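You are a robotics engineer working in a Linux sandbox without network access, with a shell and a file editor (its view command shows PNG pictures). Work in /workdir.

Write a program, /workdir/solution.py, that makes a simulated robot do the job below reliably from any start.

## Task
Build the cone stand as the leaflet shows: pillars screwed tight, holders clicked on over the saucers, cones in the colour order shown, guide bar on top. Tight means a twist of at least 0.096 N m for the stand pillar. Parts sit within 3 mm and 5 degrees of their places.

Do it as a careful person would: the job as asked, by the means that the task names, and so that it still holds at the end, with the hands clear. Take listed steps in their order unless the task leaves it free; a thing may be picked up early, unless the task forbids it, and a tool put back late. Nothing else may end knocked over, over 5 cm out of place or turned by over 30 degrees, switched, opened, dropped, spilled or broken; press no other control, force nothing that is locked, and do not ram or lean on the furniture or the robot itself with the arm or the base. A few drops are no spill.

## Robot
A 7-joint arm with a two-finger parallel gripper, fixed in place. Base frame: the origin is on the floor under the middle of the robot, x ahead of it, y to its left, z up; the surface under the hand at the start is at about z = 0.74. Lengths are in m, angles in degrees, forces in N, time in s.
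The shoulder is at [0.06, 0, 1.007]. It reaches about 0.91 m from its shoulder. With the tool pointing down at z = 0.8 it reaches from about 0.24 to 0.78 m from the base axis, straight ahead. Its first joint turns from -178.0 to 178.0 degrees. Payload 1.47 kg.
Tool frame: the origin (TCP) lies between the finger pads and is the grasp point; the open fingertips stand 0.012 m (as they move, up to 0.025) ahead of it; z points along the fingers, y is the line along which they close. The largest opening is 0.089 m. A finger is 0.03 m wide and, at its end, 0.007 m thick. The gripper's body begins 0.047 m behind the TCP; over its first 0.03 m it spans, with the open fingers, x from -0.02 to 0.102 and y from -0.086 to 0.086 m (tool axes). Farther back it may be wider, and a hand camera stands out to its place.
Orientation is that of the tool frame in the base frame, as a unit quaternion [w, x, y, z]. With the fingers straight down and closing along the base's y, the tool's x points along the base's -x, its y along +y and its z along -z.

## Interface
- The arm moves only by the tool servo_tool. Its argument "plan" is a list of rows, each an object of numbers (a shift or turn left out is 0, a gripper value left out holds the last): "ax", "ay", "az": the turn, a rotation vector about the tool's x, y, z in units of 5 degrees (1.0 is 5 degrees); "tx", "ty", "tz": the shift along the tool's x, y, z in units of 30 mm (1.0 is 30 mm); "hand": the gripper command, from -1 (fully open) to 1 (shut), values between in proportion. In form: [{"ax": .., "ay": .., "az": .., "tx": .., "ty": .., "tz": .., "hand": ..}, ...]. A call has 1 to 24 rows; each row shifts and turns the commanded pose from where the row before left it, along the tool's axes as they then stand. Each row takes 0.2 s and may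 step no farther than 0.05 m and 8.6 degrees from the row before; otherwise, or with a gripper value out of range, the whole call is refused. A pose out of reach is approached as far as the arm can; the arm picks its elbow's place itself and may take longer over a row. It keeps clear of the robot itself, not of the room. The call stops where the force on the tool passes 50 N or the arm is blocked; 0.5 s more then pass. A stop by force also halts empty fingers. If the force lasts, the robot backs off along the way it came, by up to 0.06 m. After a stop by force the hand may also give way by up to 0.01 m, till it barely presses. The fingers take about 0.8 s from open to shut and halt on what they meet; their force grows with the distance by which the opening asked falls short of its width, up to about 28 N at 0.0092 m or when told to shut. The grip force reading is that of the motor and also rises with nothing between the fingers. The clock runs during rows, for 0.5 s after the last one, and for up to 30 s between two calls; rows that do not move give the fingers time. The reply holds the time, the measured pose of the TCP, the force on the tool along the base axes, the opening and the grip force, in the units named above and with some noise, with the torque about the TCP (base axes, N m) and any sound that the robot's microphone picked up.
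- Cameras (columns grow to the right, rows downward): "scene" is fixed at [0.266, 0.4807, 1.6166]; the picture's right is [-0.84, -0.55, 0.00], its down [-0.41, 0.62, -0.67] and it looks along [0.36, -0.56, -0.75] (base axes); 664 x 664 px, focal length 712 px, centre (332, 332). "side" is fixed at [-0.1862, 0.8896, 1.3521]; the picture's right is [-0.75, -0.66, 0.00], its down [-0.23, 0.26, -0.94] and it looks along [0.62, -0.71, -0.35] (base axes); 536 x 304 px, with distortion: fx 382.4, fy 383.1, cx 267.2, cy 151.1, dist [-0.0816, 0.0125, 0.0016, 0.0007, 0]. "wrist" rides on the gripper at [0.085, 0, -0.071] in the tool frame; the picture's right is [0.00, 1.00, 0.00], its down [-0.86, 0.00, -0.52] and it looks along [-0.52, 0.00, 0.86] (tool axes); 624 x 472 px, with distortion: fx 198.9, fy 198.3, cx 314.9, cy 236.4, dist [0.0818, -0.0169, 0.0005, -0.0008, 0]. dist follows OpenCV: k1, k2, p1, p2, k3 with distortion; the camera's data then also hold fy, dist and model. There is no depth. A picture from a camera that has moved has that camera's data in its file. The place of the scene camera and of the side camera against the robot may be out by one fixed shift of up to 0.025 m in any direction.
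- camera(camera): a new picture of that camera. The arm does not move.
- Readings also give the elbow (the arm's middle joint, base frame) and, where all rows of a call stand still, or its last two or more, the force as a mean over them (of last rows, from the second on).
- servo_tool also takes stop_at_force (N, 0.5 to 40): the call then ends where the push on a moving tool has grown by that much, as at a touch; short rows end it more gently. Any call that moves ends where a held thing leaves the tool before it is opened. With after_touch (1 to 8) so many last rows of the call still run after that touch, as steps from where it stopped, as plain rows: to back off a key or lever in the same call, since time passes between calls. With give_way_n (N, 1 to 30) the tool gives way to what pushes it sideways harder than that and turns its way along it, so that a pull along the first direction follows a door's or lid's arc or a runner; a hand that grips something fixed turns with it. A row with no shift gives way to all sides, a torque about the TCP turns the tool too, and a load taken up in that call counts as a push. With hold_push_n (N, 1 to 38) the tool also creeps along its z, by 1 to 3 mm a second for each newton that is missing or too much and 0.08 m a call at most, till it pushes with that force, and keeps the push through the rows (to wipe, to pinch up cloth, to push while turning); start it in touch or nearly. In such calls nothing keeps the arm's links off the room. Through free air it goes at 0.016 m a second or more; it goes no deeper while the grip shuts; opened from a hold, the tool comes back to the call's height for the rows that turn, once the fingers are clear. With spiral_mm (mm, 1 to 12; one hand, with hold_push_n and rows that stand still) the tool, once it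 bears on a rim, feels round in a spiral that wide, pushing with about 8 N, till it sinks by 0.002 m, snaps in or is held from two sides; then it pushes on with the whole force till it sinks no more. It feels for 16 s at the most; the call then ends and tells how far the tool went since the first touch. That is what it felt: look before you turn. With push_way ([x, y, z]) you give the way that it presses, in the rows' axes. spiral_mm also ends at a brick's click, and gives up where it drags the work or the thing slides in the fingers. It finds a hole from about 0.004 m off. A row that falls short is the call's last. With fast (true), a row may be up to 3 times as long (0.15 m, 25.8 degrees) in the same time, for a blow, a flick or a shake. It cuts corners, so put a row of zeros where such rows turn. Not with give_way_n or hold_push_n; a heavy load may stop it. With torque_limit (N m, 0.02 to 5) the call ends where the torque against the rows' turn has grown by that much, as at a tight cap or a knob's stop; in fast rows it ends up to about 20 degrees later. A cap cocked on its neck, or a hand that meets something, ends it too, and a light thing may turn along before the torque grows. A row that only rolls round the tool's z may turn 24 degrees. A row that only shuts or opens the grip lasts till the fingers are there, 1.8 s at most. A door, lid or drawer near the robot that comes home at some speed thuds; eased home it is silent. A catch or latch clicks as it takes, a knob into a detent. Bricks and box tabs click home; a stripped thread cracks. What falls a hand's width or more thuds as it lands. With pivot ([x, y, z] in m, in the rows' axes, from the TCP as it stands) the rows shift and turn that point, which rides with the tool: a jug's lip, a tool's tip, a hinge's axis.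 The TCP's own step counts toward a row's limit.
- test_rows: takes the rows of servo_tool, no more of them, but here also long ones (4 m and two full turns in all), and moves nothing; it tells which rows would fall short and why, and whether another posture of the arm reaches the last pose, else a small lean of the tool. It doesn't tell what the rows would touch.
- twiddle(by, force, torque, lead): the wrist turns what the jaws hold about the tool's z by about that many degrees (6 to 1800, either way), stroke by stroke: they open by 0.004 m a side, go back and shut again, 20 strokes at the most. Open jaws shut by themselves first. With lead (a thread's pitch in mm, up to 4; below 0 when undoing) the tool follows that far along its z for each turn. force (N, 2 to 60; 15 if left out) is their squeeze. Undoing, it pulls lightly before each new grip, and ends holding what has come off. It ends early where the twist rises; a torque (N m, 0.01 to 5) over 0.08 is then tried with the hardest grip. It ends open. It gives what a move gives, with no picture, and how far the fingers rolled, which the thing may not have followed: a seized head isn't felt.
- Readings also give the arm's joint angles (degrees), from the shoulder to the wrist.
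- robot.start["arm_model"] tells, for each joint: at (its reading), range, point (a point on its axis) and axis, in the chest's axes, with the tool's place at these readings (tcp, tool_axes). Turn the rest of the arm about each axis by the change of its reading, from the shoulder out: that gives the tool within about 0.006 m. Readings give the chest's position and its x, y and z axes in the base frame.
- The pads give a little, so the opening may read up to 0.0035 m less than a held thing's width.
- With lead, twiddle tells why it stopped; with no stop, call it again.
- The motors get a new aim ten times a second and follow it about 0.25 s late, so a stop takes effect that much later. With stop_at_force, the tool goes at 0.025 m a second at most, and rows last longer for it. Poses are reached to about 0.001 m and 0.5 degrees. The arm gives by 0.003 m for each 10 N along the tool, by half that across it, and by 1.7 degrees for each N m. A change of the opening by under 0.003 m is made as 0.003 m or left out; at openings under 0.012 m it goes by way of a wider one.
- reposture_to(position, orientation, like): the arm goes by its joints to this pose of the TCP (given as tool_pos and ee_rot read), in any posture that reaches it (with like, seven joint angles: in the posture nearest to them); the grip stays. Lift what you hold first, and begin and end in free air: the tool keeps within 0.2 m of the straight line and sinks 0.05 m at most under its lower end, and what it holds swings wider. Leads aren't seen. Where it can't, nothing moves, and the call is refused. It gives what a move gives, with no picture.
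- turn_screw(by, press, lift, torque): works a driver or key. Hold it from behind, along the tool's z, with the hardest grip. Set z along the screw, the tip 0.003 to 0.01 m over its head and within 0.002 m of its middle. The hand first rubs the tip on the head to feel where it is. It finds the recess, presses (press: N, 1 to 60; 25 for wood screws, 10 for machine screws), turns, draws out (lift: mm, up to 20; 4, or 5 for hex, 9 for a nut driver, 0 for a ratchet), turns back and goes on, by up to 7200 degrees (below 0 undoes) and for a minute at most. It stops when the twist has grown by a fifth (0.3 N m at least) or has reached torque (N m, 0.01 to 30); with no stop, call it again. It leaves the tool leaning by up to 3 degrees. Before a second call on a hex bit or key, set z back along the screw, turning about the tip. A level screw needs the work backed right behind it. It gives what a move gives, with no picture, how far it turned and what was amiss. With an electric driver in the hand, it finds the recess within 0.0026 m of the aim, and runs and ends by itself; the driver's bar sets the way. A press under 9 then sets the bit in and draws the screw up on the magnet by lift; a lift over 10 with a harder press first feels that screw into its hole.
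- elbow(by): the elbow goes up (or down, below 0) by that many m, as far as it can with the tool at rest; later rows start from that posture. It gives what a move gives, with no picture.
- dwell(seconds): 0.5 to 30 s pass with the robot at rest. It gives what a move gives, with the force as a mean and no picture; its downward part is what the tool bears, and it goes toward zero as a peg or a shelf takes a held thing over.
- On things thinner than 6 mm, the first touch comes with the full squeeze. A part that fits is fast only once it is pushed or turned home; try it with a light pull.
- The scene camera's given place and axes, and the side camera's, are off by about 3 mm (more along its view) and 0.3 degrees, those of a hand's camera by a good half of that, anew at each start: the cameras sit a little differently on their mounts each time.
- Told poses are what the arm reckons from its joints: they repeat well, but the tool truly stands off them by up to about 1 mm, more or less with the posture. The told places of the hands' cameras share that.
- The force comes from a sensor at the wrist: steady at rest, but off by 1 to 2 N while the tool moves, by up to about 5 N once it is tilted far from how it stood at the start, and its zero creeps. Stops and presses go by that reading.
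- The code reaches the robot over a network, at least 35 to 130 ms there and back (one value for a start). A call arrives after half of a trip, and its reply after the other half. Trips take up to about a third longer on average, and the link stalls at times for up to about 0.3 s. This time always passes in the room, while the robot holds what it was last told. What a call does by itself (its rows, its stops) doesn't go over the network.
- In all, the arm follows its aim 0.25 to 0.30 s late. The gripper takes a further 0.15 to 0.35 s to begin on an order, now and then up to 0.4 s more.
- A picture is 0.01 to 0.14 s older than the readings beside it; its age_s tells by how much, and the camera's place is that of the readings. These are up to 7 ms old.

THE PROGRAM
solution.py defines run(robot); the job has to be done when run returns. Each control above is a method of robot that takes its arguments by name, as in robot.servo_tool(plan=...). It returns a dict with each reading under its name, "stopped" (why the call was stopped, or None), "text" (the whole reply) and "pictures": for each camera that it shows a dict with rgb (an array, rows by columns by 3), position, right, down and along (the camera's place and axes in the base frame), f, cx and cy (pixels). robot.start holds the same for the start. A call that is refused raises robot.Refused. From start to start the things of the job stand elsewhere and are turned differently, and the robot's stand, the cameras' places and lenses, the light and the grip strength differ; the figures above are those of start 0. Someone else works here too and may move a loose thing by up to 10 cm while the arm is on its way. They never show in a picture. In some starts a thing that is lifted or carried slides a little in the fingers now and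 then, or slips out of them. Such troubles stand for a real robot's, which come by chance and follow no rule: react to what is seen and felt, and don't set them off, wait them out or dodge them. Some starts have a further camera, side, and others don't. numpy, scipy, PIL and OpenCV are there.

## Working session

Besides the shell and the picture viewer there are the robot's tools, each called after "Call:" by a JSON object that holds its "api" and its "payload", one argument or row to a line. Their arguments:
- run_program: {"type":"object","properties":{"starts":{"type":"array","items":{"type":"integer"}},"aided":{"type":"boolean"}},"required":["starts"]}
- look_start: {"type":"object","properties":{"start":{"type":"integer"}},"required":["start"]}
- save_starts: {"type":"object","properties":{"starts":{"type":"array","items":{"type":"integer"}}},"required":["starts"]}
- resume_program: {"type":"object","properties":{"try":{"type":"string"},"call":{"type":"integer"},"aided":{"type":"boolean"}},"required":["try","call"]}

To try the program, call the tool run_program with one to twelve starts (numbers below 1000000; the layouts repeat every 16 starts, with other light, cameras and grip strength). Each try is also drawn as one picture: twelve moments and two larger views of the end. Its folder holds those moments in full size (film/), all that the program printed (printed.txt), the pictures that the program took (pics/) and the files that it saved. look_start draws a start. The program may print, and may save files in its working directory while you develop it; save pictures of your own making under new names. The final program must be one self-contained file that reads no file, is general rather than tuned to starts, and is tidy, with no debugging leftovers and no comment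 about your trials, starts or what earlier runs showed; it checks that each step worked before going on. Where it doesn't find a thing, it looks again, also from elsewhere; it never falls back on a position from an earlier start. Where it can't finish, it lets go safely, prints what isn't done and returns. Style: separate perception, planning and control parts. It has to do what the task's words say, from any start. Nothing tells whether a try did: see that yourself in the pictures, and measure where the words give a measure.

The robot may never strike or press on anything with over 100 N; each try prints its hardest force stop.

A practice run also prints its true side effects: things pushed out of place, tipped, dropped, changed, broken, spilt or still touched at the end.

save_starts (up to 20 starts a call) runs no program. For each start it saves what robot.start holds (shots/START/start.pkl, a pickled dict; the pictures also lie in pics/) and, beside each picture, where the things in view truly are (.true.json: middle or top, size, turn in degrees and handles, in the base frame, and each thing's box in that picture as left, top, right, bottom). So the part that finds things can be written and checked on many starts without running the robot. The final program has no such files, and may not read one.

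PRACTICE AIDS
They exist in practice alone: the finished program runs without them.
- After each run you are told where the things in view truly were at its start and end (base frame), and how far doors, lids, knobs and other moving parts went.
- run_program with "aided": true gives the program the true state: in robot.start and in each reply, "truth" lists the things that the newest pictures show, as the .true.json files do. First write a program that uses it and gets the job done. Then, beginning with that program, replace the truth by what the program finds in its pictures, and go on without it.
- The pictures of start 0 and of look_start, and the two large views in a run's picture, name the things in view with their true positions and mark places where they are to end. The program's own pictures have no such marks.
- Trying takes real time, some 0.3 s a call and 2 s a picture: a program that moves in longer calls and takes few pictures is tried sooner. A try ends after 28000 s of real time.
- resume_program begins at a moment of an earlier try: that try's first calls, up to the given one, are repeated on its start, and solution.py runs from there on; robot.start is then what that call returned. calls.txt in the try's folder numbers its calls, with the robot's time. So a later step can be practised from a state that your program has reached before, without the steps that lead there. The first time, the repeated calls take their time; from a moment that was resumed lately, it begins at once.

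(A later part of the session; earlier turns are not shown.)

```bash
cd /workdir && wc -l src/*.py && ls && cat p1.py && cat build.py
```

```text
   137 src/a_geometry.py
   136 src/b_kit.py
   128 src/c_robot.py
   796 src/d_perception.py
   577 src/e_planning.py
   184 src/f_control.py
   455 src/g_job.py
  2413 total
__pycache__
a.log
b.log
build.py
c.log
core.py
dev.py
dev_pil.py
dev_probe.py
dl.sh
dv.py
e1.py
e10.py
e11.py
e12.py
e12b.py
e13.py
e14.py
e15.py
e16.py
e17.py
e18.py
e19.py
e2.py
e20.py
e21.py
e22.py
e23.py
e24.py
e25.py
e26.py
e27.py
e28.py
e29.py
e3.py
e30.py
e31.py
e32.py
e33.py
e34.py
e35.py
e36.py
e37.py
e38.py
e39.py
e4.py
e40.py
e41.py
e42.py
e43.py
e44.py
e45.py
e46.py
e47.py
e48.py
e49.py
e5.py
e50.py
e51.py
e52.py
e6.py
e7.py
e8.py
e9.py
joints.txt
lg.sh
lib0.py
log.txt
p1.py
p2.py
p3.py
pics
runs
shots
solution.py
src
src_ctx3
src_ctx4
src_ctx5
src_ctx6
start0
tools.py
v
import re
def sub(f,a,b):
    t=open('src/'+f).read(); assert t.count(a)==1,(f,a,t.count(a)); open('src/'+f,'w').write(t.replace(a,b))
def between(f,a,b,new):
    t=open('src/'+f).read(); i=t.index(a); j=t.index(b,i) if b else len(t); open('src/'+f,'w').write(t[:i]+new+t[j:])
import glob,sys
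parts=[open(f).read().rstrip('\n') for f in sorted(glob.glob('/workdir/src/*.py'))]
txt='\n\n\n'.join(parts)+'\n'
open('/workdir/core.py','w').write(txt)
if len(sys.argv)>1:
    if sys.argv[1]=='final': open('/workdir/solution.py','w').write(txt)
    else:
        import os; res=sys.argv[2] if len(sys.argv)>2 else None
        open('/workdir/solution.py','w').write(txt+'\n\nRESUME = %r\nDROP = %s\nSEED = %s\n'%(res and '/workdir/'+res,os.environ.get('DROP','{}'),os.environ.get('SEED','0'))+''.join(open('/workdir/'+f).read() for f in sys.argv[1].split(',')))
```

```bash
cd /workdir && cat src/d_perception.py
```

```text
# ======================================================================================
# Perception
# ======================================================================================

# Mean and spread of (greenness, log red/blue, log brightness), each less that of the table.
PALETTE = {
    "table": ((0.0, 0.0, 0.0), (0.018, 0.09, 0.35)),
    "wood": ((-0.037, 0.50, 0.25), (0.022, 0.12, 0.35)),
    "white": ((-0.085, 0.14, 0.65), (0.02, 0.08, 0.22)),
    "grey": ((-0.097, 0.02, 0.0), (0.02, 0.07, 0.25)),
    "black": ((-0.105, 0.09, -0.9), (0.03, 0.11, 0.25)),
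    "cloth": ((-0.11, -0.29, 0.0), (0.025, 0.08, 0.45)),
    "teal": ((0.23, -0.62, -0.3), (0.07, 0.16, 0.4)),
    "red": ((-0.23, 1.15, -0.1), (0.06, 0.22, 0.4)),
    "yellow": ((0.29, 1.3, 0.1), (0.09, 0.22, 0.4))}
CONTRASTS = np.float32([[-1.5, 3.0, -1.5], [1.2, 0.0, -1.2], [1 / 3, 1 / 3, 1 / 3]])
FLAT = (0.0003, 0.1)  # slack of a thing that rests on a level surface
COARSE = (0.006, 0.004, 0.003, 0.002, 0.001, 0.001)  # how far edges are sought, round by round
FINE = (0.002, 0.0015, 0.001, 0.001)
HOLLOW_CONTRAST = 0.25
CELL = 0.004
GRID_X, GRID_Y = np.arange(0.2, 1.0, CELL), np.arange(-0.72, 0.72, CELL)


def log_colours(rgb):
    red, green, blue = cv2.split(np.log(cv2.GaussianBlur(np.float32(rgb), (0, 0), 0.7) + 4))
    return cv2.merge([green - (red + blue) / 2, red - blue, (red + green + blue) / 3])


def sample(image, pixels):
    """Bilinear values of an image at an array of (column, row) places."""
    shape = pixels.shape[:-1]
    flat = np.float32(pixels).reshape(-1, 2)
    padded = np.zeros((-(-max(len(flat), 1) // 512) * 512, 2), np.float32)
    padded[:len(flat)] = flat
    values = cv2.remap(image, padded.reshape(-1, 512, 2), None, cv2.INTER_LINEAR,
                       borderMode=cv2.BORDER_REPLICATE)
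    return values.reshape(len(padded), -1)[:len(flat)].reshape(shape + image.shape[2:])


class Camera:
    """The wrist camera: its lens, the error of its mount and its colour cast."""

    def __init__(self, picture, tool):
        self.size = picture["rgb"].shape[1::-1]
        self.focal = np.array([picture["f"], picture.get("fy", picture["f"])])
        self.centre = np.array([picture["cx"], picture["cy"]]) - 0.5  # of pixel middles
        self.distortion = np.array(picture.get("dist", np.zeros(5)), float)
        self.mount = inverse(tool) @ self.told_pose(picture)
        self.error = np.eye(4)
        self.table_colour = None
        matrix = np.array([[self.focal[0], 0, self.centre[0]], [0, self.focal[1], self.centre[1]],
                           [0, 0, 1]])
        pixels = np.float64(np.dstack(np.meshgrid(*map(np.arange, self.size))))
        flat = cv2.undistortPoints(pixels.reshape(-1, 1, 2), matrix, self.distortion)
        self.rays = unit(np.dstack([flat.reshape(pixels.shape), np.ones(pixels.shape[:2])]))
        self.masks = {}

    @staticmethod
    def told_pose(picture):
        return pose(picture["position"], np.transpose([picture[k] for k in ("right", "down", "along")]))

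    def project(self, points):
        """Pixels of points in the camera's frame, and whether they fall in the picture."""
        depth = np.maximum(points[..., 2], 1e-4)
        x, y = np.clip(points[..., 0] / depth, -9, 9), np.clip(points[..., 1] / depth, -9, 9)
        k1, k2, p1, p2, k3 = self.distortion
        r2 = x * x + y * y
        radial = 1 + r2 * (k1 + r2 * (k2 + r2 * k3))
        pixels = np.stack([x * radial + 2 * p1 * x * y + p2 * (r2 + 2 * x * x),
                           y * radial + 2 * p2 * x * y + p1 * (r2 + 2 * y * y)], axis=-1)
        pixels = pixels * self.focal + self.centre
        inside = np.all((pixels > 3) & (pixels < np.array(self.size) - 4), axis=-1)
        return pixels, inside & (r2 < 3.5) & (points[..., 2] > 0.02)

    def free_of_hand(self, opening):
        """1 where the hand does not block the picture."""
        key = round(opening / 0.002)
        if key not in self.masks:
            spheres = hand_spheres(key * 0.002)[:-len(CAMERA_BODY)]
            centres = apply(inverse(self.mount @ self.error), spheres[:, :3])
            ranges = np.linalg.norm(centres, axis=1)
            limits = np.sqrt(1 - np.minimum((spheres[:, 3] + 0.003) / ranges, 1) ** 2)
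            free = np.all(self.rays[1::4, 1::4] @ unit(centres).T < limits, axis=-1)
            self.masks[key] = cv2.resize(np.float32(free), self.size)
        return self.masks[key]

    def balance(self, colours, free):
        """The table's colour in this picture; the table is the widest greenish area."""
        pixels = cv2.blur(colours, (5, 5))[::4, ::4][free[::4, ::4] > 0.5]
        if self.table_colour is None:
            counts, *edges = np.histogram2d(*pixels[:, :2].T, (60, 60), ((-0.1, 0.3), (-0.6, 0.6)))
            counts = ndimage.gaussian_filter(counts, 1.5)
            rivals = np.argwhere((counts == ndimage.maximum_filter(counts, 7))
                                 & (counts > 0.25 * counts.max()))
            peak = max(rivals, key=lambda cell: cell[0] - 0.3 * cell[1])
            self.table_colour = np.array([edges[0][peak[0]], edges[1][peak[1]], 0.0])
            chroma_follows = True
        else:
            chroma_follows = False
        table = pixels[np.all(np.abs(pixels - self.table_colour)[:, :2] < (0.025, 0.1), axis=1)]
        if len(table) > 300:
            first = 0 if chroma_follows else 2
            self.table_colour[first:] = np.median(table, axis=0)[first:]
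        return np.float32(self.table_colour)


class View:
    """One wrist picture, with each pixel's likelihood of each colour of the palette."""

    def __init__(self, camera, picture, tcp, opening):
        self.camera, self.rgb, self.opening = camera, picture["rgb"], opening
        self.tool = pose(tcp, camera.told_pose(picture)[:3, :3] @ camera.mount[:3, :3].T)
        self.free = camera.free_of_hand(opening)
        colours = log_colours(self.rgb)
        colours -= camera.balance(colours, self.free)
        self.contrast = cv2.transform(cv2.GaussianBlur(np.float32(self.rgb), (0, 0), 0.6), CONTRASTS)
        smooth = cv2.GaussianBlur(colours, (0, 0), 0.8)
        odds = {}
        for name, (mean, spread) in PALETTE.items():
            misfit = cv2.transform(np.square((smooth - np.float32(mean)) / np.float32(spread)),
                                   np.ones((1, 3), np.float32))
            odds[name] = 1 / np.square(np.square(1 + misfit / 6))
        total = sum(odds.values()) + np.float32(0.002)
        self.likely = {name: value / total for name, value in odds.items()}
        self.likely["plain"] = 1 - sum(self.likely[name] for name in CONE_COLOURS + ("cloth", "black"))
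        self.likely["pale"] = self.likely["white"] + self.likely["grey"]

    @property
    def pose(self):
        return self.tool @ self.camera.mount @ self.camera.error

    def project(self, points):
        """Pixels of points in the base frame, and whether the hand leaves them in sight."""
        pixels, inside = self.camera.project(apply(inverse(self.pose), points))
        return pixels, inside & (sample(self.free, pixels) > 0.5)

    def covered_by(self, things):
        """1 on the pixels that the things cover, and just round them."""
        mask = np.zeros_like(self.free)
        for thing in things:
            margin = 9 if thing.kind.loose and thing.seat is None else 3
            for solid in thing.kind.solids:
                points = np.vstack([solid.corners, solid.edge_points])
                pixels, inside = self.camera.project(apply(inverse(self.pose) @ thing.pose, points))
                if inside.any():
                    hull = cv2.convexHull(np.int32(pixels[inside].round()))
                    cv2.fillConvexPoly(mask, hull, 1.0)
                    cv2.polylines(mask, [hull], True, 1.0, margin)
        return mask

    def leave_out(self, thing):
        self.free = self.free * (1 - self.covered_by([thing]))

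    def evidence(self, cue):
        """Per pixel: above 0 if it shows the cue, below 0 if it shows bare ground instead."""
        if cue == "upright edges":
            return self.between_upright_edges
        ground = sum(self.likely[name] for name in ("table", "wood") if name != cue)
        return self.likely[cue] - 1.5 * ground

    def between_upright_edges(self):
        """Evidence for a shiny post, which has no colour of its own: edges on both sides."""
        rays, project = self.camera.rays, self.camera.project
        pixels = project(rays)[0]
        way = np.float32(unit(project(rays + 0.01 * self.pose[2, :3])[0] - pixels))
        side = way[..., ::-1] * np.float32((1, -1))
        streaks = sum(sample(self.contrast, pixels + k * way) for k in range(-6, 7, 2)) / 7
        across, along = (
            np.linalg.norm(sample(image, pixels + step) - sample(image, pixels - step), axis=-1)
            for image, step in ((streaks, side), (cv2.blur(self.contrast, (3, 3)), way)))
        edges = np.clip((across - 1.5 * along) / (streaks[..., 2] + 8) / 0.05 - 0.4, 0, 1)
        left, right = (np.max([sample(edges, pixels + sign * k * side) for k in range(0, 15, 2)], axis=0)
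                       for sign in (-1, 1))
        return 1.5 * np.minimum(left, right) * (self.likely["plain"] - self.likely["white"]) - 0.3


class Slices:
    """Evidence of several views, merged on level grids over the table."""

    def __init__(self, views):
        self.views, self.maps = views, {}
        self.cells = np.dstack(np.meshgrid(GRID_X, GRID_Y, [0.0], indexing="ij"))

    def at(self, cue, height):
        if (cue, height) not in self.maps:
            lookups = [view.project(self.cells + UP * (TABLE + height)) for view in self.views]
            total = sum(sample(view.evidence(cue), pixels) * seen
                        for view, (pixels, seen) in zip(self.views, lookups))
            count = sum(np.float32(seen) for _, seen in lookups)
            self.maps[cue, height] = total / np.maximum(count, min(2, len(self.views)))
        return self.maps[cue, height]

    def inset(self):
        """How far each cell lies within the table's edge; 0 where the hand cannot get."""
        bare = ndimage.binary_opening(self.at("table", 0.0) > 0.3, iterations=3)
        top = np.zeros(bare.shape, np.uint8)
        if bare.any():
            cv2.fillConvexPoly(top, cv2.convexHull(np.argwhere(bare)[:, ::-1].astype(np.int32)), 1)
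        reached = np.linalg.norm((self.cells - SHOULDER)[..., :2], axis=-1) < 0.85
        return ndimage.distance_transform_edt(np.pad(top, 1))[1:-1, 1:-1] * CELL * reached


@functools.lru_cache(maxsize=None)
def template(name, rest_index, yaw, height):
    """A kind's cross-section as a filter: its mean inside, less half the mean of a band round it."""
    kind = KINDS[name]
    frame = turn("z", yaw) @ kind.rests[rest_index].frame
    reach = int((np.abs(apply(frame, kind.solids[0].corners)[:, :2]).max() + 0.016) / CELL)
    steps = np.arange(-reach, reach + 1) * CELL
    cells = np.dstack(np.meshgrid(steps, steps, [height], indexing="ij"))
    inside = np.uint8(kind.solids[0].gap(apply(inverse(frame), cells)) < 0.0015)
    band = cv2.dilate(inside, cv2.getStructuringElement(cv2.MORPH_ELLIPSE, (7, 7))) - inside
    return np.float32(inside / max(inside.sum(), 1) - 0.5 * band / max(band.sum(), 1))


def search(kind, slices, limit):
    """The likeliest places of a kind, as (rest, pose on the table)."""
    found = []
    for index, rest in enumerate(kind.rests):
        scores = np.array([
            np.mean([cv2.filter2D(np.maximum(slices.at(rest.cue or kind.colour, height), -0.5), -1,
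                                  template(kind.name, index, yaw, height),
                                  borderType=cv2.BORDER_CONSTANT) for height in rest.slices], axis=0)
            for yaw in rest.yaws])
        best = scores.max(axis=0)
        peaks = np.argwhere((best == ndimage.maximum_filter(best, 9)) & (best > 0.2))
        for i, j in sorted(peaks, key=lambda cell: -best[tuple(cell)])[:limit]:
            place = shift(GRID_X[i], GRID_Y[j], TABLE) @ turn("z", rest.yaws[scores[:, i, j].argmax()])
            found.append((rest, place))
    return found


def room_under(points, things):
    """For each set of points, the least gap to the table and to the things."""
    gaps = [thing.gap(points) for thing in things
            if np.linalg.norm(points - thing.middle, axis=-1).min() < thing.kind.radius + 0.02]
    return np.min(gaps + [points[..., 2] - TABLE], axis=0).min(axis=-1)


def tumble(kind, place, evidence, known):
    """The resting pose near a place in which a part's body best fills the evidence, at any tilt."""
    body, random = kind.solids[0], np.random.default_rng(0)
    some = random.permutation(len(body.edge_points))[:40]
    rim, outward = body.edge_points[some] - kind.middle, unit(sum(body.edge_faces))[some]
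    probes = np.vstack([rim - 0.003 * outward, rim + 0.006 * outward])
    weights, sizes = np.repeat([1.0, -0.6], len(rim)), np.ptp(body.corners, axis=0)
    levers = np.maximum(np.roll(sizes, 1), np.roll(sizes, 2))
    turns = Rotation.random(1000, random).as_matrix()
    places = place + 0.005 * random.normal(size=(len(turns), 3))
    for spread in np.geomspace(1.0, 0.1, 10):
        points = places[:, None] + probes @ turns.transpose(0, 2, 1)
        gaps = room_under(points[:, :len(rim)], known) - 0.003
        costs = np.maximum(-1500 * gaps, 200 * gaps) - evidence(points) @ weights
        best = np.repeat(np.argsort(costs)[:20], 15)
        steps, swings = spread * random.normal(size=(2, len(best), 3))
        steps[::15] = swings[::15] = 0
        places = places[best] + np.einsum("nij,nj->ni", turns[best], steps * (0.004 + sizes / 8))
        turns = turns[best] @ Rotation.from_rotvec(swings * 0.015 / levers).as_matrix()
    return Thing(kind, pose(places[0], turns[0]) @ pose(-kind.middle), slack=(0.002, 6.0))


def search_fallen(kind, slices, known, limit):
    """The likeliest ways in which a part lies that may have come to rest on other things."""
    views, cue = slices.views, kind.rests[-1].cue or kind.colour
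    alike = ("white", "grey", "plain") if cue == "pale" else (cue,)
    rivals = [thing for thing in known if thing.kind.colour in alike or thing.kind.name == "leaflet"]
    images = [view.evidence(cue).clip(-0.5) * (1 - view.covered_by(rivals)) for view in views]

    def evidence(points):
        looks = [view.project(points) for view in views]
        total = sum(sample(image, pixels) * seen for image, (pixels, seen) in zip(images, looks))
        return total / np.maximum(sum(np.float32(seen) for _, seen in looks), 2)

    heights = TABLE + np.array([0.008, 0.02, 0.035, 0.055, 0.08, 0.12])
    cells = np.stack(np.meshgrid(GRID_X[::2], GRID_Y[::2], heights, indexing="ij"), axis=-1)
    volume = evidence(cells).clip(0) * (room_under(cells[..., None, :], known) < 0.04)
    volume *= slices.inset()[::2, ::2, None] > heights - TABLE + 0.02  # the room is seen past the edge
< truncated lines 280-513 >
...eeing = [view for view in views if in_sight(thing, view) > 0.3]
    return sorted(seeing, key=lambda view: np.linalg.norm(view.pose[:3, 3] - thing.middle))[:count]


def clashes(thing, others):
    """Whether the thing would take up the same room as one of the others."""
    middle = thing.kind.solids[0].corners.mean(axis=0)
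    core = apply(thing.pose, np.vstack([middle, (thing.kind.solids[0].corners + middle) / 2]))
    return any(other.kind.bulk.gap(apply(inverse(other.pose), core)).min() < -0.002
               for other in others if other.kind.colour != "wood" or thing.kind.colour == "wood")


def level_under(point, things):
    """The height of the table, a board or the base under a point."""
    spot = np.array([point[0], point[1], TABLE + 0.004])
    plates = [thing.kind.solids[0] for thing in things if thing.kind.plate and thing.gap(spot) < 0]
    return TABLE + max((plate.corners[:, 2].max() for plate in plates), default=0.0)


def laid_flat(thing, level):
    """The pose nearest to the thing's in which it rests on a level surface."""
    swing = min((tilt - thing.tilt for tilt in thing.kind.level_tilts), key=abs)
    hinge = unit(np.cross(UP, thing.pose[:3, 2])) * np.radians(swing)
    frame = pose(thing.middle, cv2.Rodrigues(hinge)[0] @ thing.pose[:3, :3]) @ pose(-thing.kind.middle)
    return shift(z=level - apply(frame, thing.kind.corners)[:, 2].min()) @ frame


def propped_poses(saucer, things):
    """The poses nearest to a saucer's in which it leans on the edge of a board or of the base."""
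    radius, foot = saucer.kind.corners[:, 0].max(), saucer.pose[:3, 3]
    for plate in (thing for thing in things if thing.kind.plate):
        solid = plate.kind.solids[0]
        gaps = solid.normals @ apply(inverse(plate.pose), foot) + solid.offsets
        side = np.argmax(gaps - np.abs(solid.normals[:, 2]))
        if -0.005 < gaps[side] < radius:
            tilt = np.arctan2(solid.corners[:, 2].max(), max(gaps[side], 0) + radius)
            downhill = bearing(plate.pose[:3, :3] @ solid.normals[side])
            yield (shift(*foot[:2], TABLE + radius * np.sin(tilt)) @ turn("z", downhill)
                   @ turn("y", np.degrees(tilt)))


def settle(thing, views, others):
    """Takes the thing to rest on what is under it, unless the views speak against that."""
    level = level_under(thing.middle, others) if thing.kind.loose else TABLE
    flat = Thing(thing.kind, laid_flat(thing, level), slack=FLAT)
    corners = apply(flat.pose, thing.kind.corners) + 0.004 * UP
    sunk = thing.kind.loose and any(other.gap(corners).min() < -0.002
                                    for other in others if not other.kind.loose)
    rests = [flat] if abs(flat.middle[2] - thing.middle[2]) < 0.006 and not sunk else []
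    if thing.kind.name == "saucer":
        rests += [Thing(thing.kind, frame, slack=(0.0005, 1.0))
                  for frame in propped_poses(thing, others)]
    for rest in rests:
        fit({rest: resting_stiffness(rest)}, views, others, reaches=(0.003, 0.002, 0.001, 0.001))
    best = max(rests, key=lambda rest: rest.match, default=thing)
    alike = angle_between(best.pose[:3, 2], thing.pose[:3, 2]) < 6
    if best.match > (0.7 if alike else 0.9) * thing.match or not thing.kind.loose:
        thing.pose, thing.match, thing.slack = best.pose, best.match, best.slack


def poses_round(thing, away, count):
    """The thing's pose and some beside it, from which to start a fit."""
    return [thing.pose] + [shift(*offset) @ thing.pose for offset in lathe((away, 0), sides=count)]


def find(kind, count, slices, known, earlier, may_have_fallen):
    """Up to count things of a kind, apart from the known things. Earlier poses serve as hints."""
    seeds = [(1.0, rest, place) for rest, place in search(kind, slices, 2 * count + 1)]
    if kind.name == "pillar":
        seeds += [(1.4, kind.rests[0], board.pose @ shift(*peg))
                  for board in known if board.kind.name == "pillar board" for peg in PEGS]
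    starts = [(favour, Thing(kind, place @ turn("z", flip) @ rest.frame, slack=rest.slack), known)
              for favour, rest, place in seeds for flip in rest.flips]
    unmounted = [thing for thing in known if thing.seat is None]  # a part may sit over mounted ones
    starts += [(1.1, Thing(kind, frame, slack=thing.slack), unmounted) for thing in earlier
               for frame in (poses_round(thing, 0.011, 6) if kind.name == "pillar" else [thing.pose])]
    if may_have_fallen:
        starts += [(0.9, thing, unmounted) for thing in search_fallen(kind, slices, known, count + 6)]
    trials = []
    for favour, thing, rivals in starts:
        views = best_views(thing, slices.views)
        if views and not clashes(thing, rivals):
            fit({thing: resting_stiffness(thing)}, views, known)
            if thing.match > kind.least_match and not clashes(thing, rivals):
                trials.append((favour * thing.match, thing, views))
    found = []
    for _, thing, views in sorted(trials, key=lambda trial: -trial[0]):
        if len(found) < count and not clashes(thing, found):
            settle(thing, views, known)
            found.append(thing)
    return found


def lettering_in_front(base, views):
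    """Whether the base's lettering lies along its frame's -y edge rather than along its +y edge."""
    along, across = np.arange(-0.1, 0.1, 0.001), np.arange(0.041, 0.048, 0.001)
    strip = np.dstack(np.meshgrid(along, across, [BASE_TOP]))
    ink = []
    for side in (-1, 1):
        wiggles = []
        for view in best_views(base, views):
            pixels, seen = view.project(apply(base.pose, strip * (1, side, 1)))
            shades = np.log(sample(view.contrast[..., 2], pixels) + 4)
            wiggles.append(np.abs(shades[:, 2:] - shades[:, :-2])[seen[:, 2:] & seen[:, :-2]])
        ink.append(np.median(np.concatenate(wiggles)))
    return ink[0] > ink[1]


def read_colour_order(leaflet, views):
    """The cones' colours from left to right in the leaflet's drawing of the finished stand."""
    panel = np.dstack(np.meshgrid(np.arange(0.005, 0.097, 0.001), np.arange(0.04, 0.095, 0.001), [0.0]))
    amounts = np.zeros((len(CONE_COLOURS),) + panel.shape[:2])
    for view in views:
        pixels, seen = view.project(apply(leaflet.pose @ LEAFLET_FACE, panel))
        if seen.all():
            amounts += [sample(view.likely[colour], pixels) for colour in CONE_COLOURS]
    columns = ndimage.gaussian_filter1d(amounts.sum(axis=1), 4, axis=1)
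    places = columns.argmax(axis=1)
    if columns.max(axis=1).min() < 3 or np.diff(np.sort(places)).min() < 10:
        return None
    return [CONE_COLOURS[k] for k in np.argsort(places)]


class Scene:
    """What is known of the things on the table and in the hand."""

    def __init__(self):
        self.things = []
        self.held = self.in_tool = self.as_grasped = None
        self.doubted = []  # places at which a thing seemed to be gone
        self.bare_table = self.cloth_height = np.zeros((len(GRID_X), len(GRID_Y)))

    def one(self, name):
        return next((thing for thing in self.things if thing.kind.name == name), None)

    def loose(self, name):
        return [thing for thing in self.things if thing.kind.name == name and thing.seat is None]

    def mounted(self, name=None):
        return [thing for thing in self.things
                if thing.seat is not None and name in (None, thing.kind.name)]

    def missing(self):
        return [kind.name for kind in KINDS.values()
                if sum(thing.kind is kind for thing in self.things) < kind.count]

    def take_stock(self, views, hints=()):
        """Finds anew all that is neither mounted nor held; hints are where a part may have fallen."""
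        slices, known = Slices(views), []
        held = [self.held] if self.held else []
        for kind in KINDS.values():
            count = kind.count - sum(thing.kind is kind for thing in self.mounted() + held)
            earlier = [thing for thing in self.loose(kind.name) if thing is not self.held]
            hinted = [hint for hint in hints if hint.kind is kind]
            found = find(kind, count, slices, known, earlier + hinted, bool(hinted)) if count else []
            if held and kind.loose:  # what it hides is taken to be still there
                found = (found + [thing for thing in earlier if not clashes(thing, found)])[:count]
            if earlier and not kind.loose:
                for thing in found:
                    turned = earlier[0].pose[:3, 0] @ thing.pose[:3, 0] < 0 and kind.plate
                    earlier[0].pose = thing.pose @ turn("z", 180 * turned)
                found = earlier
            known += found
            if kind.name == "base":
                self.follow_base()
                known += self.mounted()
        self.things = known + held
        self.bare_table = slices.at("table", 0.0) > 0.3
        self.cloth_height = np.max([height * (slices.at("cloth", height) > 0.5)
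                                    for height in (0.012, 0.026, 0.04, 0.055)], axis=0)

    def calibrate(self, views):
        """Fits the camera's mount on the large flat things, and tells the base's front."""
        plates = [thing for thing in self.things if thing.kind.plate]
        for _ in range(2):
            for thing in plates:
                thing.pose = laid_flat(thing, TABLE)
            priors = {thing: resting_stiffness(thing) for thing in plates}
            fit(priors, views, self.things, calibrate=True)
        base = self.one("base")
        if not lettering_in_front(base, views):
            base.pose = base.pose @ turn("z", 180)

    def follow_base(self):
        for thing in self.mounted():
            thing.pose = self.one("base").pose @ thing.seat

    def doubt(self, thing):
        """Notes that a thing seems gone; False if it seemed so before and was found there again."""
        first = all(np.linalg.norm(thing.middle - place) > 0.005 for place in self.doubted)
        self.doubted.append(thing.middle)
        return first

    def moved_part(self, view):
        """A loose part whose place now shows bare ground, or None."""
        for part in self.things:
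            if part.kind.loose and part.seat is None and part is not self.held:
                if bare_rim(part, view, self.things)[0] > 0.85 and self.doubt(part):
                    return part
        return None

    def adopt(self, thing, fitted, view):
        """Gives a thing its fitted pose, unless the view leaves a doubt that it is still there."""
        others = [other for other in self.things if other is not thing]
        if not is_shown(fitted, view, others) and self.doubt(thing):
            return False
        thing.pose, thing.match = fitted.pose, fitted.match
        return True

    def track_base(self, views):
        """Fits the base anew from close views; False if the last one does not show it there."""
        base = self.one("base")
        trial = base.pose, resting_stiffness(base, 0.005, 10.0), COARSE
        shown = self.adopt(base, best_fit(base, [trial], views, self.things), views[-1])
        self.follow_base()
        return shown

    def refine(self, part, views):
        """Fits a loose part anew from close views; False if the last one does not show it there."""
        height, tilt = np.minimum(part.slack, (0.0015, 4.0))
        trials = [(frame, stiffness(frame, (0.003, 0.003, height), (tilt, tilt, 8.0)), FINE)
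                  for frame in poses_round(part, 0.005, 4)]
        return self.adopt(part, best_fit(part, trials, views, self.things), views[-1])

    def tell_ends(self, part, views):
        """Swaps a part's ends if close views show that they were mixed up; True if it did."""
        swapped, others = turned_over(part), [thing for thing in self.things if thing is not part]
        if part.kind.name == "saucer":
            contrast = wall_contrast(part, views[-1])
            upturned = part.attitude == "upturned"
            wrong = contrast is not None and (contrast > HOLLOW_CONTRAST) == upturned
        elif part.kind.name == "pillar" and part.attitude == "lying":
            wrong = pin_support(swapped, views, others) > 1.5 * pin_support(part, views, others) + 0.03
        else:
            wrong = False
        if wrong:
            part.pose = swapped.pose
        return wrong

    def confirm_seated(self, part, seat, view):
        """Whether a part that was let go is seen on its seat, rather than beside or over it."""
        seated = self.one("base").pose @ seat
        trial = seated, stiffness(seated, (0.0015, 0.0015, 0.0005), (0.5, 0.5, 1.0)), FINE
        best = best_fit(part, [trial], [view], self.things)
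        part.match, part.slack = best.match, (0.003, 6.0)
        others = [other for other in self.things if other is not part]
        return is_shown(best, view, others) and distance(best.pose, seated) < 0.004

    def grasp(self, part, tool):
        """Notes a part as held; the pads have centred it and squared it up between them."""
        frame = inverse(tool) @ part.pose @ pose(part.kind.middle)
        way = frame[:3, 0 if part.kind.name == "bar" else 2]
        if abs(way[1]) < 0.7:
            swing = np.cross(way, unit(way * (1, 0, 1)))
        else:
            swing = np.cross(way, (0, np.sign(way[1]), 0))
        centred = pose(frame[:3, 3] * (1, 0, 1), cv2.Rodrigues(swing)[0] @ frame[:3, :3])
        self.held = part
        self.in_tool = self.as_grasped = centred @ pose(-part.kind.middle)

    def release(self, tool):
        self.held.pose = tool @ self.in_tool
        self.held = None

    def note_sag(self, tool, sag):
        """The held part has been felt to hang that much lower than was thought."""
        self.in_tool = inverse(tool) @ shift(z=-sag) @ tool @ self.in_tool

    def track_held(self, view):
        """Checks the held part's pose in the tool: it can slide and swing between the pads."""
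        held, tool = self.held, view.tool
        pads = shift(z=fingertip_reach(view.opening) - 0.008)
        slips = [shift(x=-0.004), shift(x=0.004)] + [shift(z=z) for z in (0.004, 0.009, 0.016, 0.024)]
        slips += [pads @ turn("y", angle) @ inverse(pads) for angle in (-8, 8)]
        frame = tool @ self.in_tool
        firm = stiffness(frame, (0.0003, 0.0003, 0.0003), (0.2, 0.3, 0.2), tool)
        slack = stiffness(frame, (0.003, 0.0003, 0.004), (0.5, 6.0, 0.5), tool)
        trials = [(frame, firm, FINE[2:]), (frame, slack, COARSE), (frame, slack, FINE)]
        trials += [(tool @ slip @ self.in_tool, slack, FINE) for slip in slips]
        least_depth = apply(self.as_grasped, held.kind.middle)[2] - 0.0015  # it cannot slide upwards
        best = best_fit(held, trials, [view], self.things,
                        lambda copy: apply(inverse(tool), copy.middle)[2] > least_depth)
        held.pose, held.match, held.support = best.pose, best.match, best.support
        self.in_tool = inverse(tool) @ held.pose
```

```bash
cd /workdir && sed -n 278,515p src/d_perception.py
```

```text
    volume = evidence(cells).clip(0) * (room_under(cells[..., None, :], known) < 0.04)
    volume *= slices.inset()[::2, ::2, None] > heights - TABLE + 0.02  # the room is seen past the edge
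    blobs = ndimage.gaussian_filter(volume, (1, 1, 0)) - ndimage.gaussian_filter(volume, (5, 5, 0))
    peaks = np.argwhere((blobs == ndimage.maximum_filter(blobs, (7, 7, 11))) & (blobs > 0.15))
    parts = [tumble(kind, cells[peak], evidence, known)
             for peak in sorted(map(tuple, peaks), key=lambda cell: -blobs[cell])[:limit]]
    return [end for part in parts for end in (part, turned_over(part))
            if part.middle[0] > GRID_X[0] + 0.02 and (kind.colour != "black" or end.tilt <= 90)
            and room_under(apply(part.pose, kind.solids[0].edge_points), known) < 0.025]


def outline(thing, view, others, with_rings=True):
    """The visible edge points of a thing, in pieces of (colour, points, ways, outward, on rim)."""
    eye = apply(inverse(thing.pose), view.pose[:3, 3])
    sight = unit(thing.middle - view.pose[:3, 3])
    nearby = [other for other in others if other is not thing and np.linalg.norm(
        np.cross(other.middle - thing.middle, sight)) < other.kind.radius + thing.kind.radius]
    blockers = [(inverse(other.pose) @ thing.pose, solid)
                for other in nearby for solid in other.kind.solids]

    def unhidden(points, keep, blockers):
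        keep = np.flatnonzero(keep)
        keep = keep[view.project(apply(thing.pose, points[keep]))[1]]
        for frame, blocker in blockers:
            starts = apply(frame, points[keep] + 0.004 * unit(eye - points[keep]))
            keep = keep[~blocker.hides(starts, apply(frame, eye), 0.001)]
        return keep

    pieces = []
    for solid in thing.kind.solids:
        if solid.colour is not None:
            points, faces = solid.edge_points, solid.edge_faces
            first, second = (np.sum(normals * unit(eye - points), axis=1) for normals in faces)
            rim = (first > 0) != (second > 0)
            own = [(np.eye(4), other) for other in thing.kind.solids if other is not solid]
            crease = solid.edge_sharp & (first > 0.1) & (second > 0.1)
            keep = unhidden(points, rim | crease, blockers + own)
            pieces.append((solid.colour, points[keep], solid.edge_ways[keep],
                           (faces[0] + faces[1])[keep], rim[keep]))
    for ring in thing.kind.rings if with_rings else ():
        towards = eye - ring.points
        plain_to_see = (unit(towards)[:, 2] > 0.35) & (np.linalg.norm(towards, axis=1) < 0.27)
        keep = unhidden(ring.points, plain_to_see, blockers)
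        pieces.append(("plain", ring.points[keep], ring.ways[keep], ring.outward[keep], keep < 0))
    return [piece for piece in pieces if len(piece[1])]


def measure_edges(thing, view, pieces, reach):
    """Seeks each outline point's edge across the outline, about as far off as reach.

    Returns rows of: the miss in pixels, its weight, whether it is a rim point, and its
    derivatives by a small move of the thing (6) and of the camera (6).
    """
    frame = inverse(view.pose) @ thing.pose
    project, rows = view.camera.project, []
    for colour, points, ways, outward, rim in pieces:
        seen = apply(frame, points)
        pixels = project(seen)[0]
        slopes = np.stack([(project(seen + 1e-5 * axis)[0] - pixels) / 1e-5 for axis in np.eye(3)], -1)
        across = unit(np.einsum("nij,nj->ni", slopes, ways @ frame[:3, :3].T))[:, ::-1] * (1, -1)
        gain = np.einsum("ni,nij->nj", across, slopes)
        sign = np.where(np.sum(gain * (outward @ frame[:3, :3].T), axis=1) < 0, -1, 1)[:, None]
        across, gain = across * sign, gain * sign
        spread = np.clip(reach * np.linalg.norm(gain, axis=1), 1.2, 14)[:, None]
        span = int(2 * spread.max()) + 4
        steps = np.arange(-span, span + 0.1, 0.5)
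        line = pixels[:, None] + steps[:, None] * across[:, None]
        sideways = across[:, None, ::-1] * (1, -1)
        profile = sum(sample(view.contrast, line + k * sideways) for k in (-1.5, 0, 1.5)) / 3
        strength = np.linalg.norm(profile[:, 5:-3] - profile[:, 3:-5], axis=-1)
        strength /= profile[..., 2].mean(axis=1, keepdims=True) + 8
        steps, trust = steps[4:-4], np.ones_like(strength)
        own = sample(view.likely[colour], line)
        inner = np.maximum(own, np.roll(own, 4, axis=1)) if colour in CONE_COLOURS else own
        border = inner[:, :-8] - (0 if colour == "plain" else own[:, 8:])
        if colour == "grey":  # its shaded faces look black
            own = own + sample(view.likely["black"], line)
            border = np.maximum(border, own[:, :-8] - own[:, 8:])
        if colour == "black":  # it mirrors the colours round it, but stays darker than they are
            border = np.maximum(border, np.log((profile[:, 8:, 2] + 8) / (profile[:, :-8, 2] + 8)) - 0.2)
        trust[rim] = 0.15 + 0.85 * np.clip(border, 0, 1)[rim]
        peak = np.pad((strength[:, 1:-1] >= strength[:, :-2]) & (strength[:, 1:-1] > strength[:, 2:]),
                      ((0, 0), (1, 1)))
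        merit = peak * trust * strength / (strength + 0.08) * (sample(view.free, line)[:, 4:-4] > 0.3)
        best = np.clip((merit * np.exp(-0.5 * (steps / spread) ** 2)).argmax(axis=1), 1, len(steps) - 2)
        each = np.arange(len(best))
        before, top, after = (strength[each, best + k] for k in (-1, 0, 1))
        miss = steps[best] + np.clip(0.25 * (after - before) / (2 * top - before - after + 1e-9), -1, 1)
        own_gain = gain @ frame[:3, :3]
        weight = merit[each, best] / (1 + (miss / spread[:, 0] / 0.6) ** 2) * np.where(rim, 1, 0.5)
        underside = unit(outward) @ thing.pose[2, :3] < -0.6  # blurred by its own shadow
        rows.append(np.column_stack([
            miss, weight * np.where(underside, 0.4, 1), rim * np.where(underside, 0.4, 1),
            own_gain, np.cross(points - thing.kind.middle, own_gain), -gain, -np.cross(seen, gain)]))
    return np.vstack(rows) if rows else np.zeros((0, 15))


def stiffness(frame, places, angles, axes=np.eye(4)):
    """A prior on a pose, in its own axes, from its spreads along and about the given axes."""
    spreads = np.r_[places, np.radians(angles)]
    change = np.kron(np.eye(2), axes[:3, :3].T @ frame[:3, :3])
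    return change.T @ np.diag(spreads ** -2) @ change


def resting_stiffness(thing, place=0.008, yaw=20.0):
    height, tilt = thing.slack
    return stiffness(thing.pose, (place, place, height), (tilt, tilt, yaw))


def by_sides(facing):
    """How far each of some directions in a plane belongs to each of eight sides."""
    return np.maximum(facing @ np.transpose(lathe((1, 0), sides=8))[:2], 0) ** 4


def confirmed_share(rows, frame):
    """The share of a rim that meets edges, on the side where that is least."""
    rows = rows[rows[:, 2] > 0]
    overall = rows[:, 1].sum() / (rows[:, 2].sum() + 10)
    sides = by_sides(unit(rows[:, 3:6] @ frame[:2, :3].T))
    weakest = ((rows[:, 1] @ sides + 3 * overall) / (rows[:, 2] @ sides + 3)).min()
    return np.sqrt(overall * weakest)


def normal_equations(rows):
    """Least squares for one view's rows, allowing that blur swells or shrinks the whole rim."""
    weights = rows[:, 1] / (1 + len(rows) / 60)
    columns = np.c_[rows[:, 3:], rows[:, 0], rows[:, 2] > 0]
    sums = columns.T @ (columns * weights[:, None])
    sums -= np.outer(sums[-1], sums[-1]) / (sums[-1, -1] + 1.5)
    return sums[:12, :12], sums[:12, 12]


def fit(priors, views, others, reaches=COARSE, calibrate=False):
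    """Moves things so that their outlines meet the edges in the views.

    priors maps each thing to the stiffness with which it is tied to its present pose.
    With calibrate, the error of the camera's mount is fitted along with them.
    """
    things, camera = list(priors), views[0].camera
    size = 6 * len(things) + 6
    moved = np.zeros(size)
    moved[-6:] = *camera.error[:3, 3], *rotation_between(np.eye(4), camera.error)
    ties = np.zeros((size, size))
    for k, thing in enumerate(things):
        ties[6 * k:6 * k + 6, 6 * k:6 * k + 6] = priors[thing]
    ties[-6:, -6:] = stiffness(np.eye(4), [0.003] * 3, [0.2] * 3)
    free = slice(0, size if calibrate else size - 6)
    for step_count, reach in enumerate(reaches):
        if step_count % 2 == 0:
            outlines = {thing: [outline(thing, view, others, reach <= 0.003) for view in views]
                        for thing in things}
        normal, pull = ties.copy(), -ties @ moved
        for k, thing in enumerate(things):
            per_view = [measure_edges(thing, view, pieces, reach)
                        for view, pieces in zip(views, outlines[thing])]
            index = np.r_[6 * k:6 * k + 6, size - 6:size]
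            for rows in per_view:
                more_normal, more_pull = normal_equations(rows)
                normal[np.ix_(index, index)] += more_normal
                pull[index] += more_pull
            rows = np.vstack(per_view)
            thing.match = confirmed_share(rows, thing.pose)
            thing.support = rows[:, 1].sum() / (len(rows) + 10)
        step = np.zeros(size)
        step[free] = np.linalg.solve(normal[free, free], pull[free])
        moved += step
        for k, thing in enumerate(things):
            middle = pose(thing.kind.middle)
            thing.pose = nudged(thing.pose @ middle, step[6 * k:6 * k + 6]) @ inverse(middle)
        camera.error = nudged(camera.error, step[-6:])


def best_fit(thing, trials, views, others, is_possible=lambda copy: True):
    """Fits copies of a thing from trials of (pose, prior, reaches); the first is favoured."""
    others = [other for other in others if other is not thing]
    copies = [Thing(thing.kind, frame, slack=thing.slack) for frame, _, _ in trials]
    for copy, (_, prior, reaches) in zip(copies, trials):
        fit({copy: prior}, views, others, reaches)
    return max(copies, key=lambda copy: copy.support * (1.2 if copy is copies[0] else is_possible(copy)))


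def in_sight(thing, view):
    return view.project(apply(thing.pose, thing.kind.solids[0].edge_points))[1].mean()


def bare_rim(thing, view, others):
    """How much of a thing's rim has bare ground just inside it: overall, and on the worst side."""
    pieces = [piece for piece in outline(thing, view, others, False) if piece[0] == thing.kind.colour]
    if not pieces or thing.kind.colour == "plain":
        return 0.0, 0.0
    _, points, _, outward, rim = pieces[0]
    inner, outer = (view.project(apply(thing.pose, points + depth * unit(outward)))[0]
                    for depth in (-0.005, 0.008))
    bare = sample(view.likely["table"] + view.likely["wood"], inner)
    if thing.kind.colour == "white":  # white outside of the rim is as wrong
        bare = np.maximum(bare, sample(view.likely["white"], outer))
    sides = by_sides(unit(outer - inner)) * rim[:, None]
    return bare @ rim / (rim.sum() + 3), (bare @ sides / (sides.sum(axis=0) + 2)).max()


def is_shown(thing, view, others):
    """Whether a view from near by shows the thing at its pose."""
    rows = measure_edges(thing, view, outline(thing, view, others), FINE[-1])
    match = confirmed_share(rows, thing.pose)
    if thing.kind.colour in CONE_COLOURS + ("plain",):  # their rims take on the ground's colour
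        return match > (0.15 if thing.kind.colour == "plain" else 0.12)
    return match > (0.15 if thing.kind.plate else 0.085) and bare_rim(thing, view, others)[1] < 0.5


def wall_contrast(saucer, view):
    """How unevenly a saucer's upper side is shaded from its middle outwards: its hollow shows a wall."""
    top = 0.0 if saucer.attitude == "upturned" else 0.012
    rings = np.array([lathe((radius, top), sides=24) for radius in np.arange(0.015, 0.0261, 0.001)])
    pixels, seen = view.project(apply(saucer.pose, rings))
    shades = np.log(sample(view.contrast[..., 2], pixels) + 4)
    spans = np.ptp(shades, axis=0)[seen.all(axis=0)]
    return np.percentile(spans, 70) if len(spans) > 6 else None


def pin_support(pillar, views, others):
    """How well the views bear out a pillar's pin at the end where its pose has it."""
    pieces = [[piece for piece in outline(pillar, view, others) if piece[1][:, 2].min() > 0.16]
              for view in views]
    rows = np.vstack([measure_edges(pillar, view, some, FINE[1]) for view, some in zip(views, pieces)])
    return rows[:, 1].sum() / (len(rows) + 5)


def turned_over(part):
    """A part like this one, with its body in the same place but its ends swapped."""
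    height = part.kind.solids[0].corners[:, 2].max()
    return Thing(part.kind, part.pose @ shift(z=height) @ turn("x", 180), slack=part.slack)


def best_views(thing, views, count=4):
    """The views that show the thing from nearest by."""
    seeing = [view for view in views if in_sight(thing, view) > 0.3]
    return sorted(seeing, key=lambda view: np.linalg.norm(view.pose[:3, 3] - thing.middle))[:count]
```

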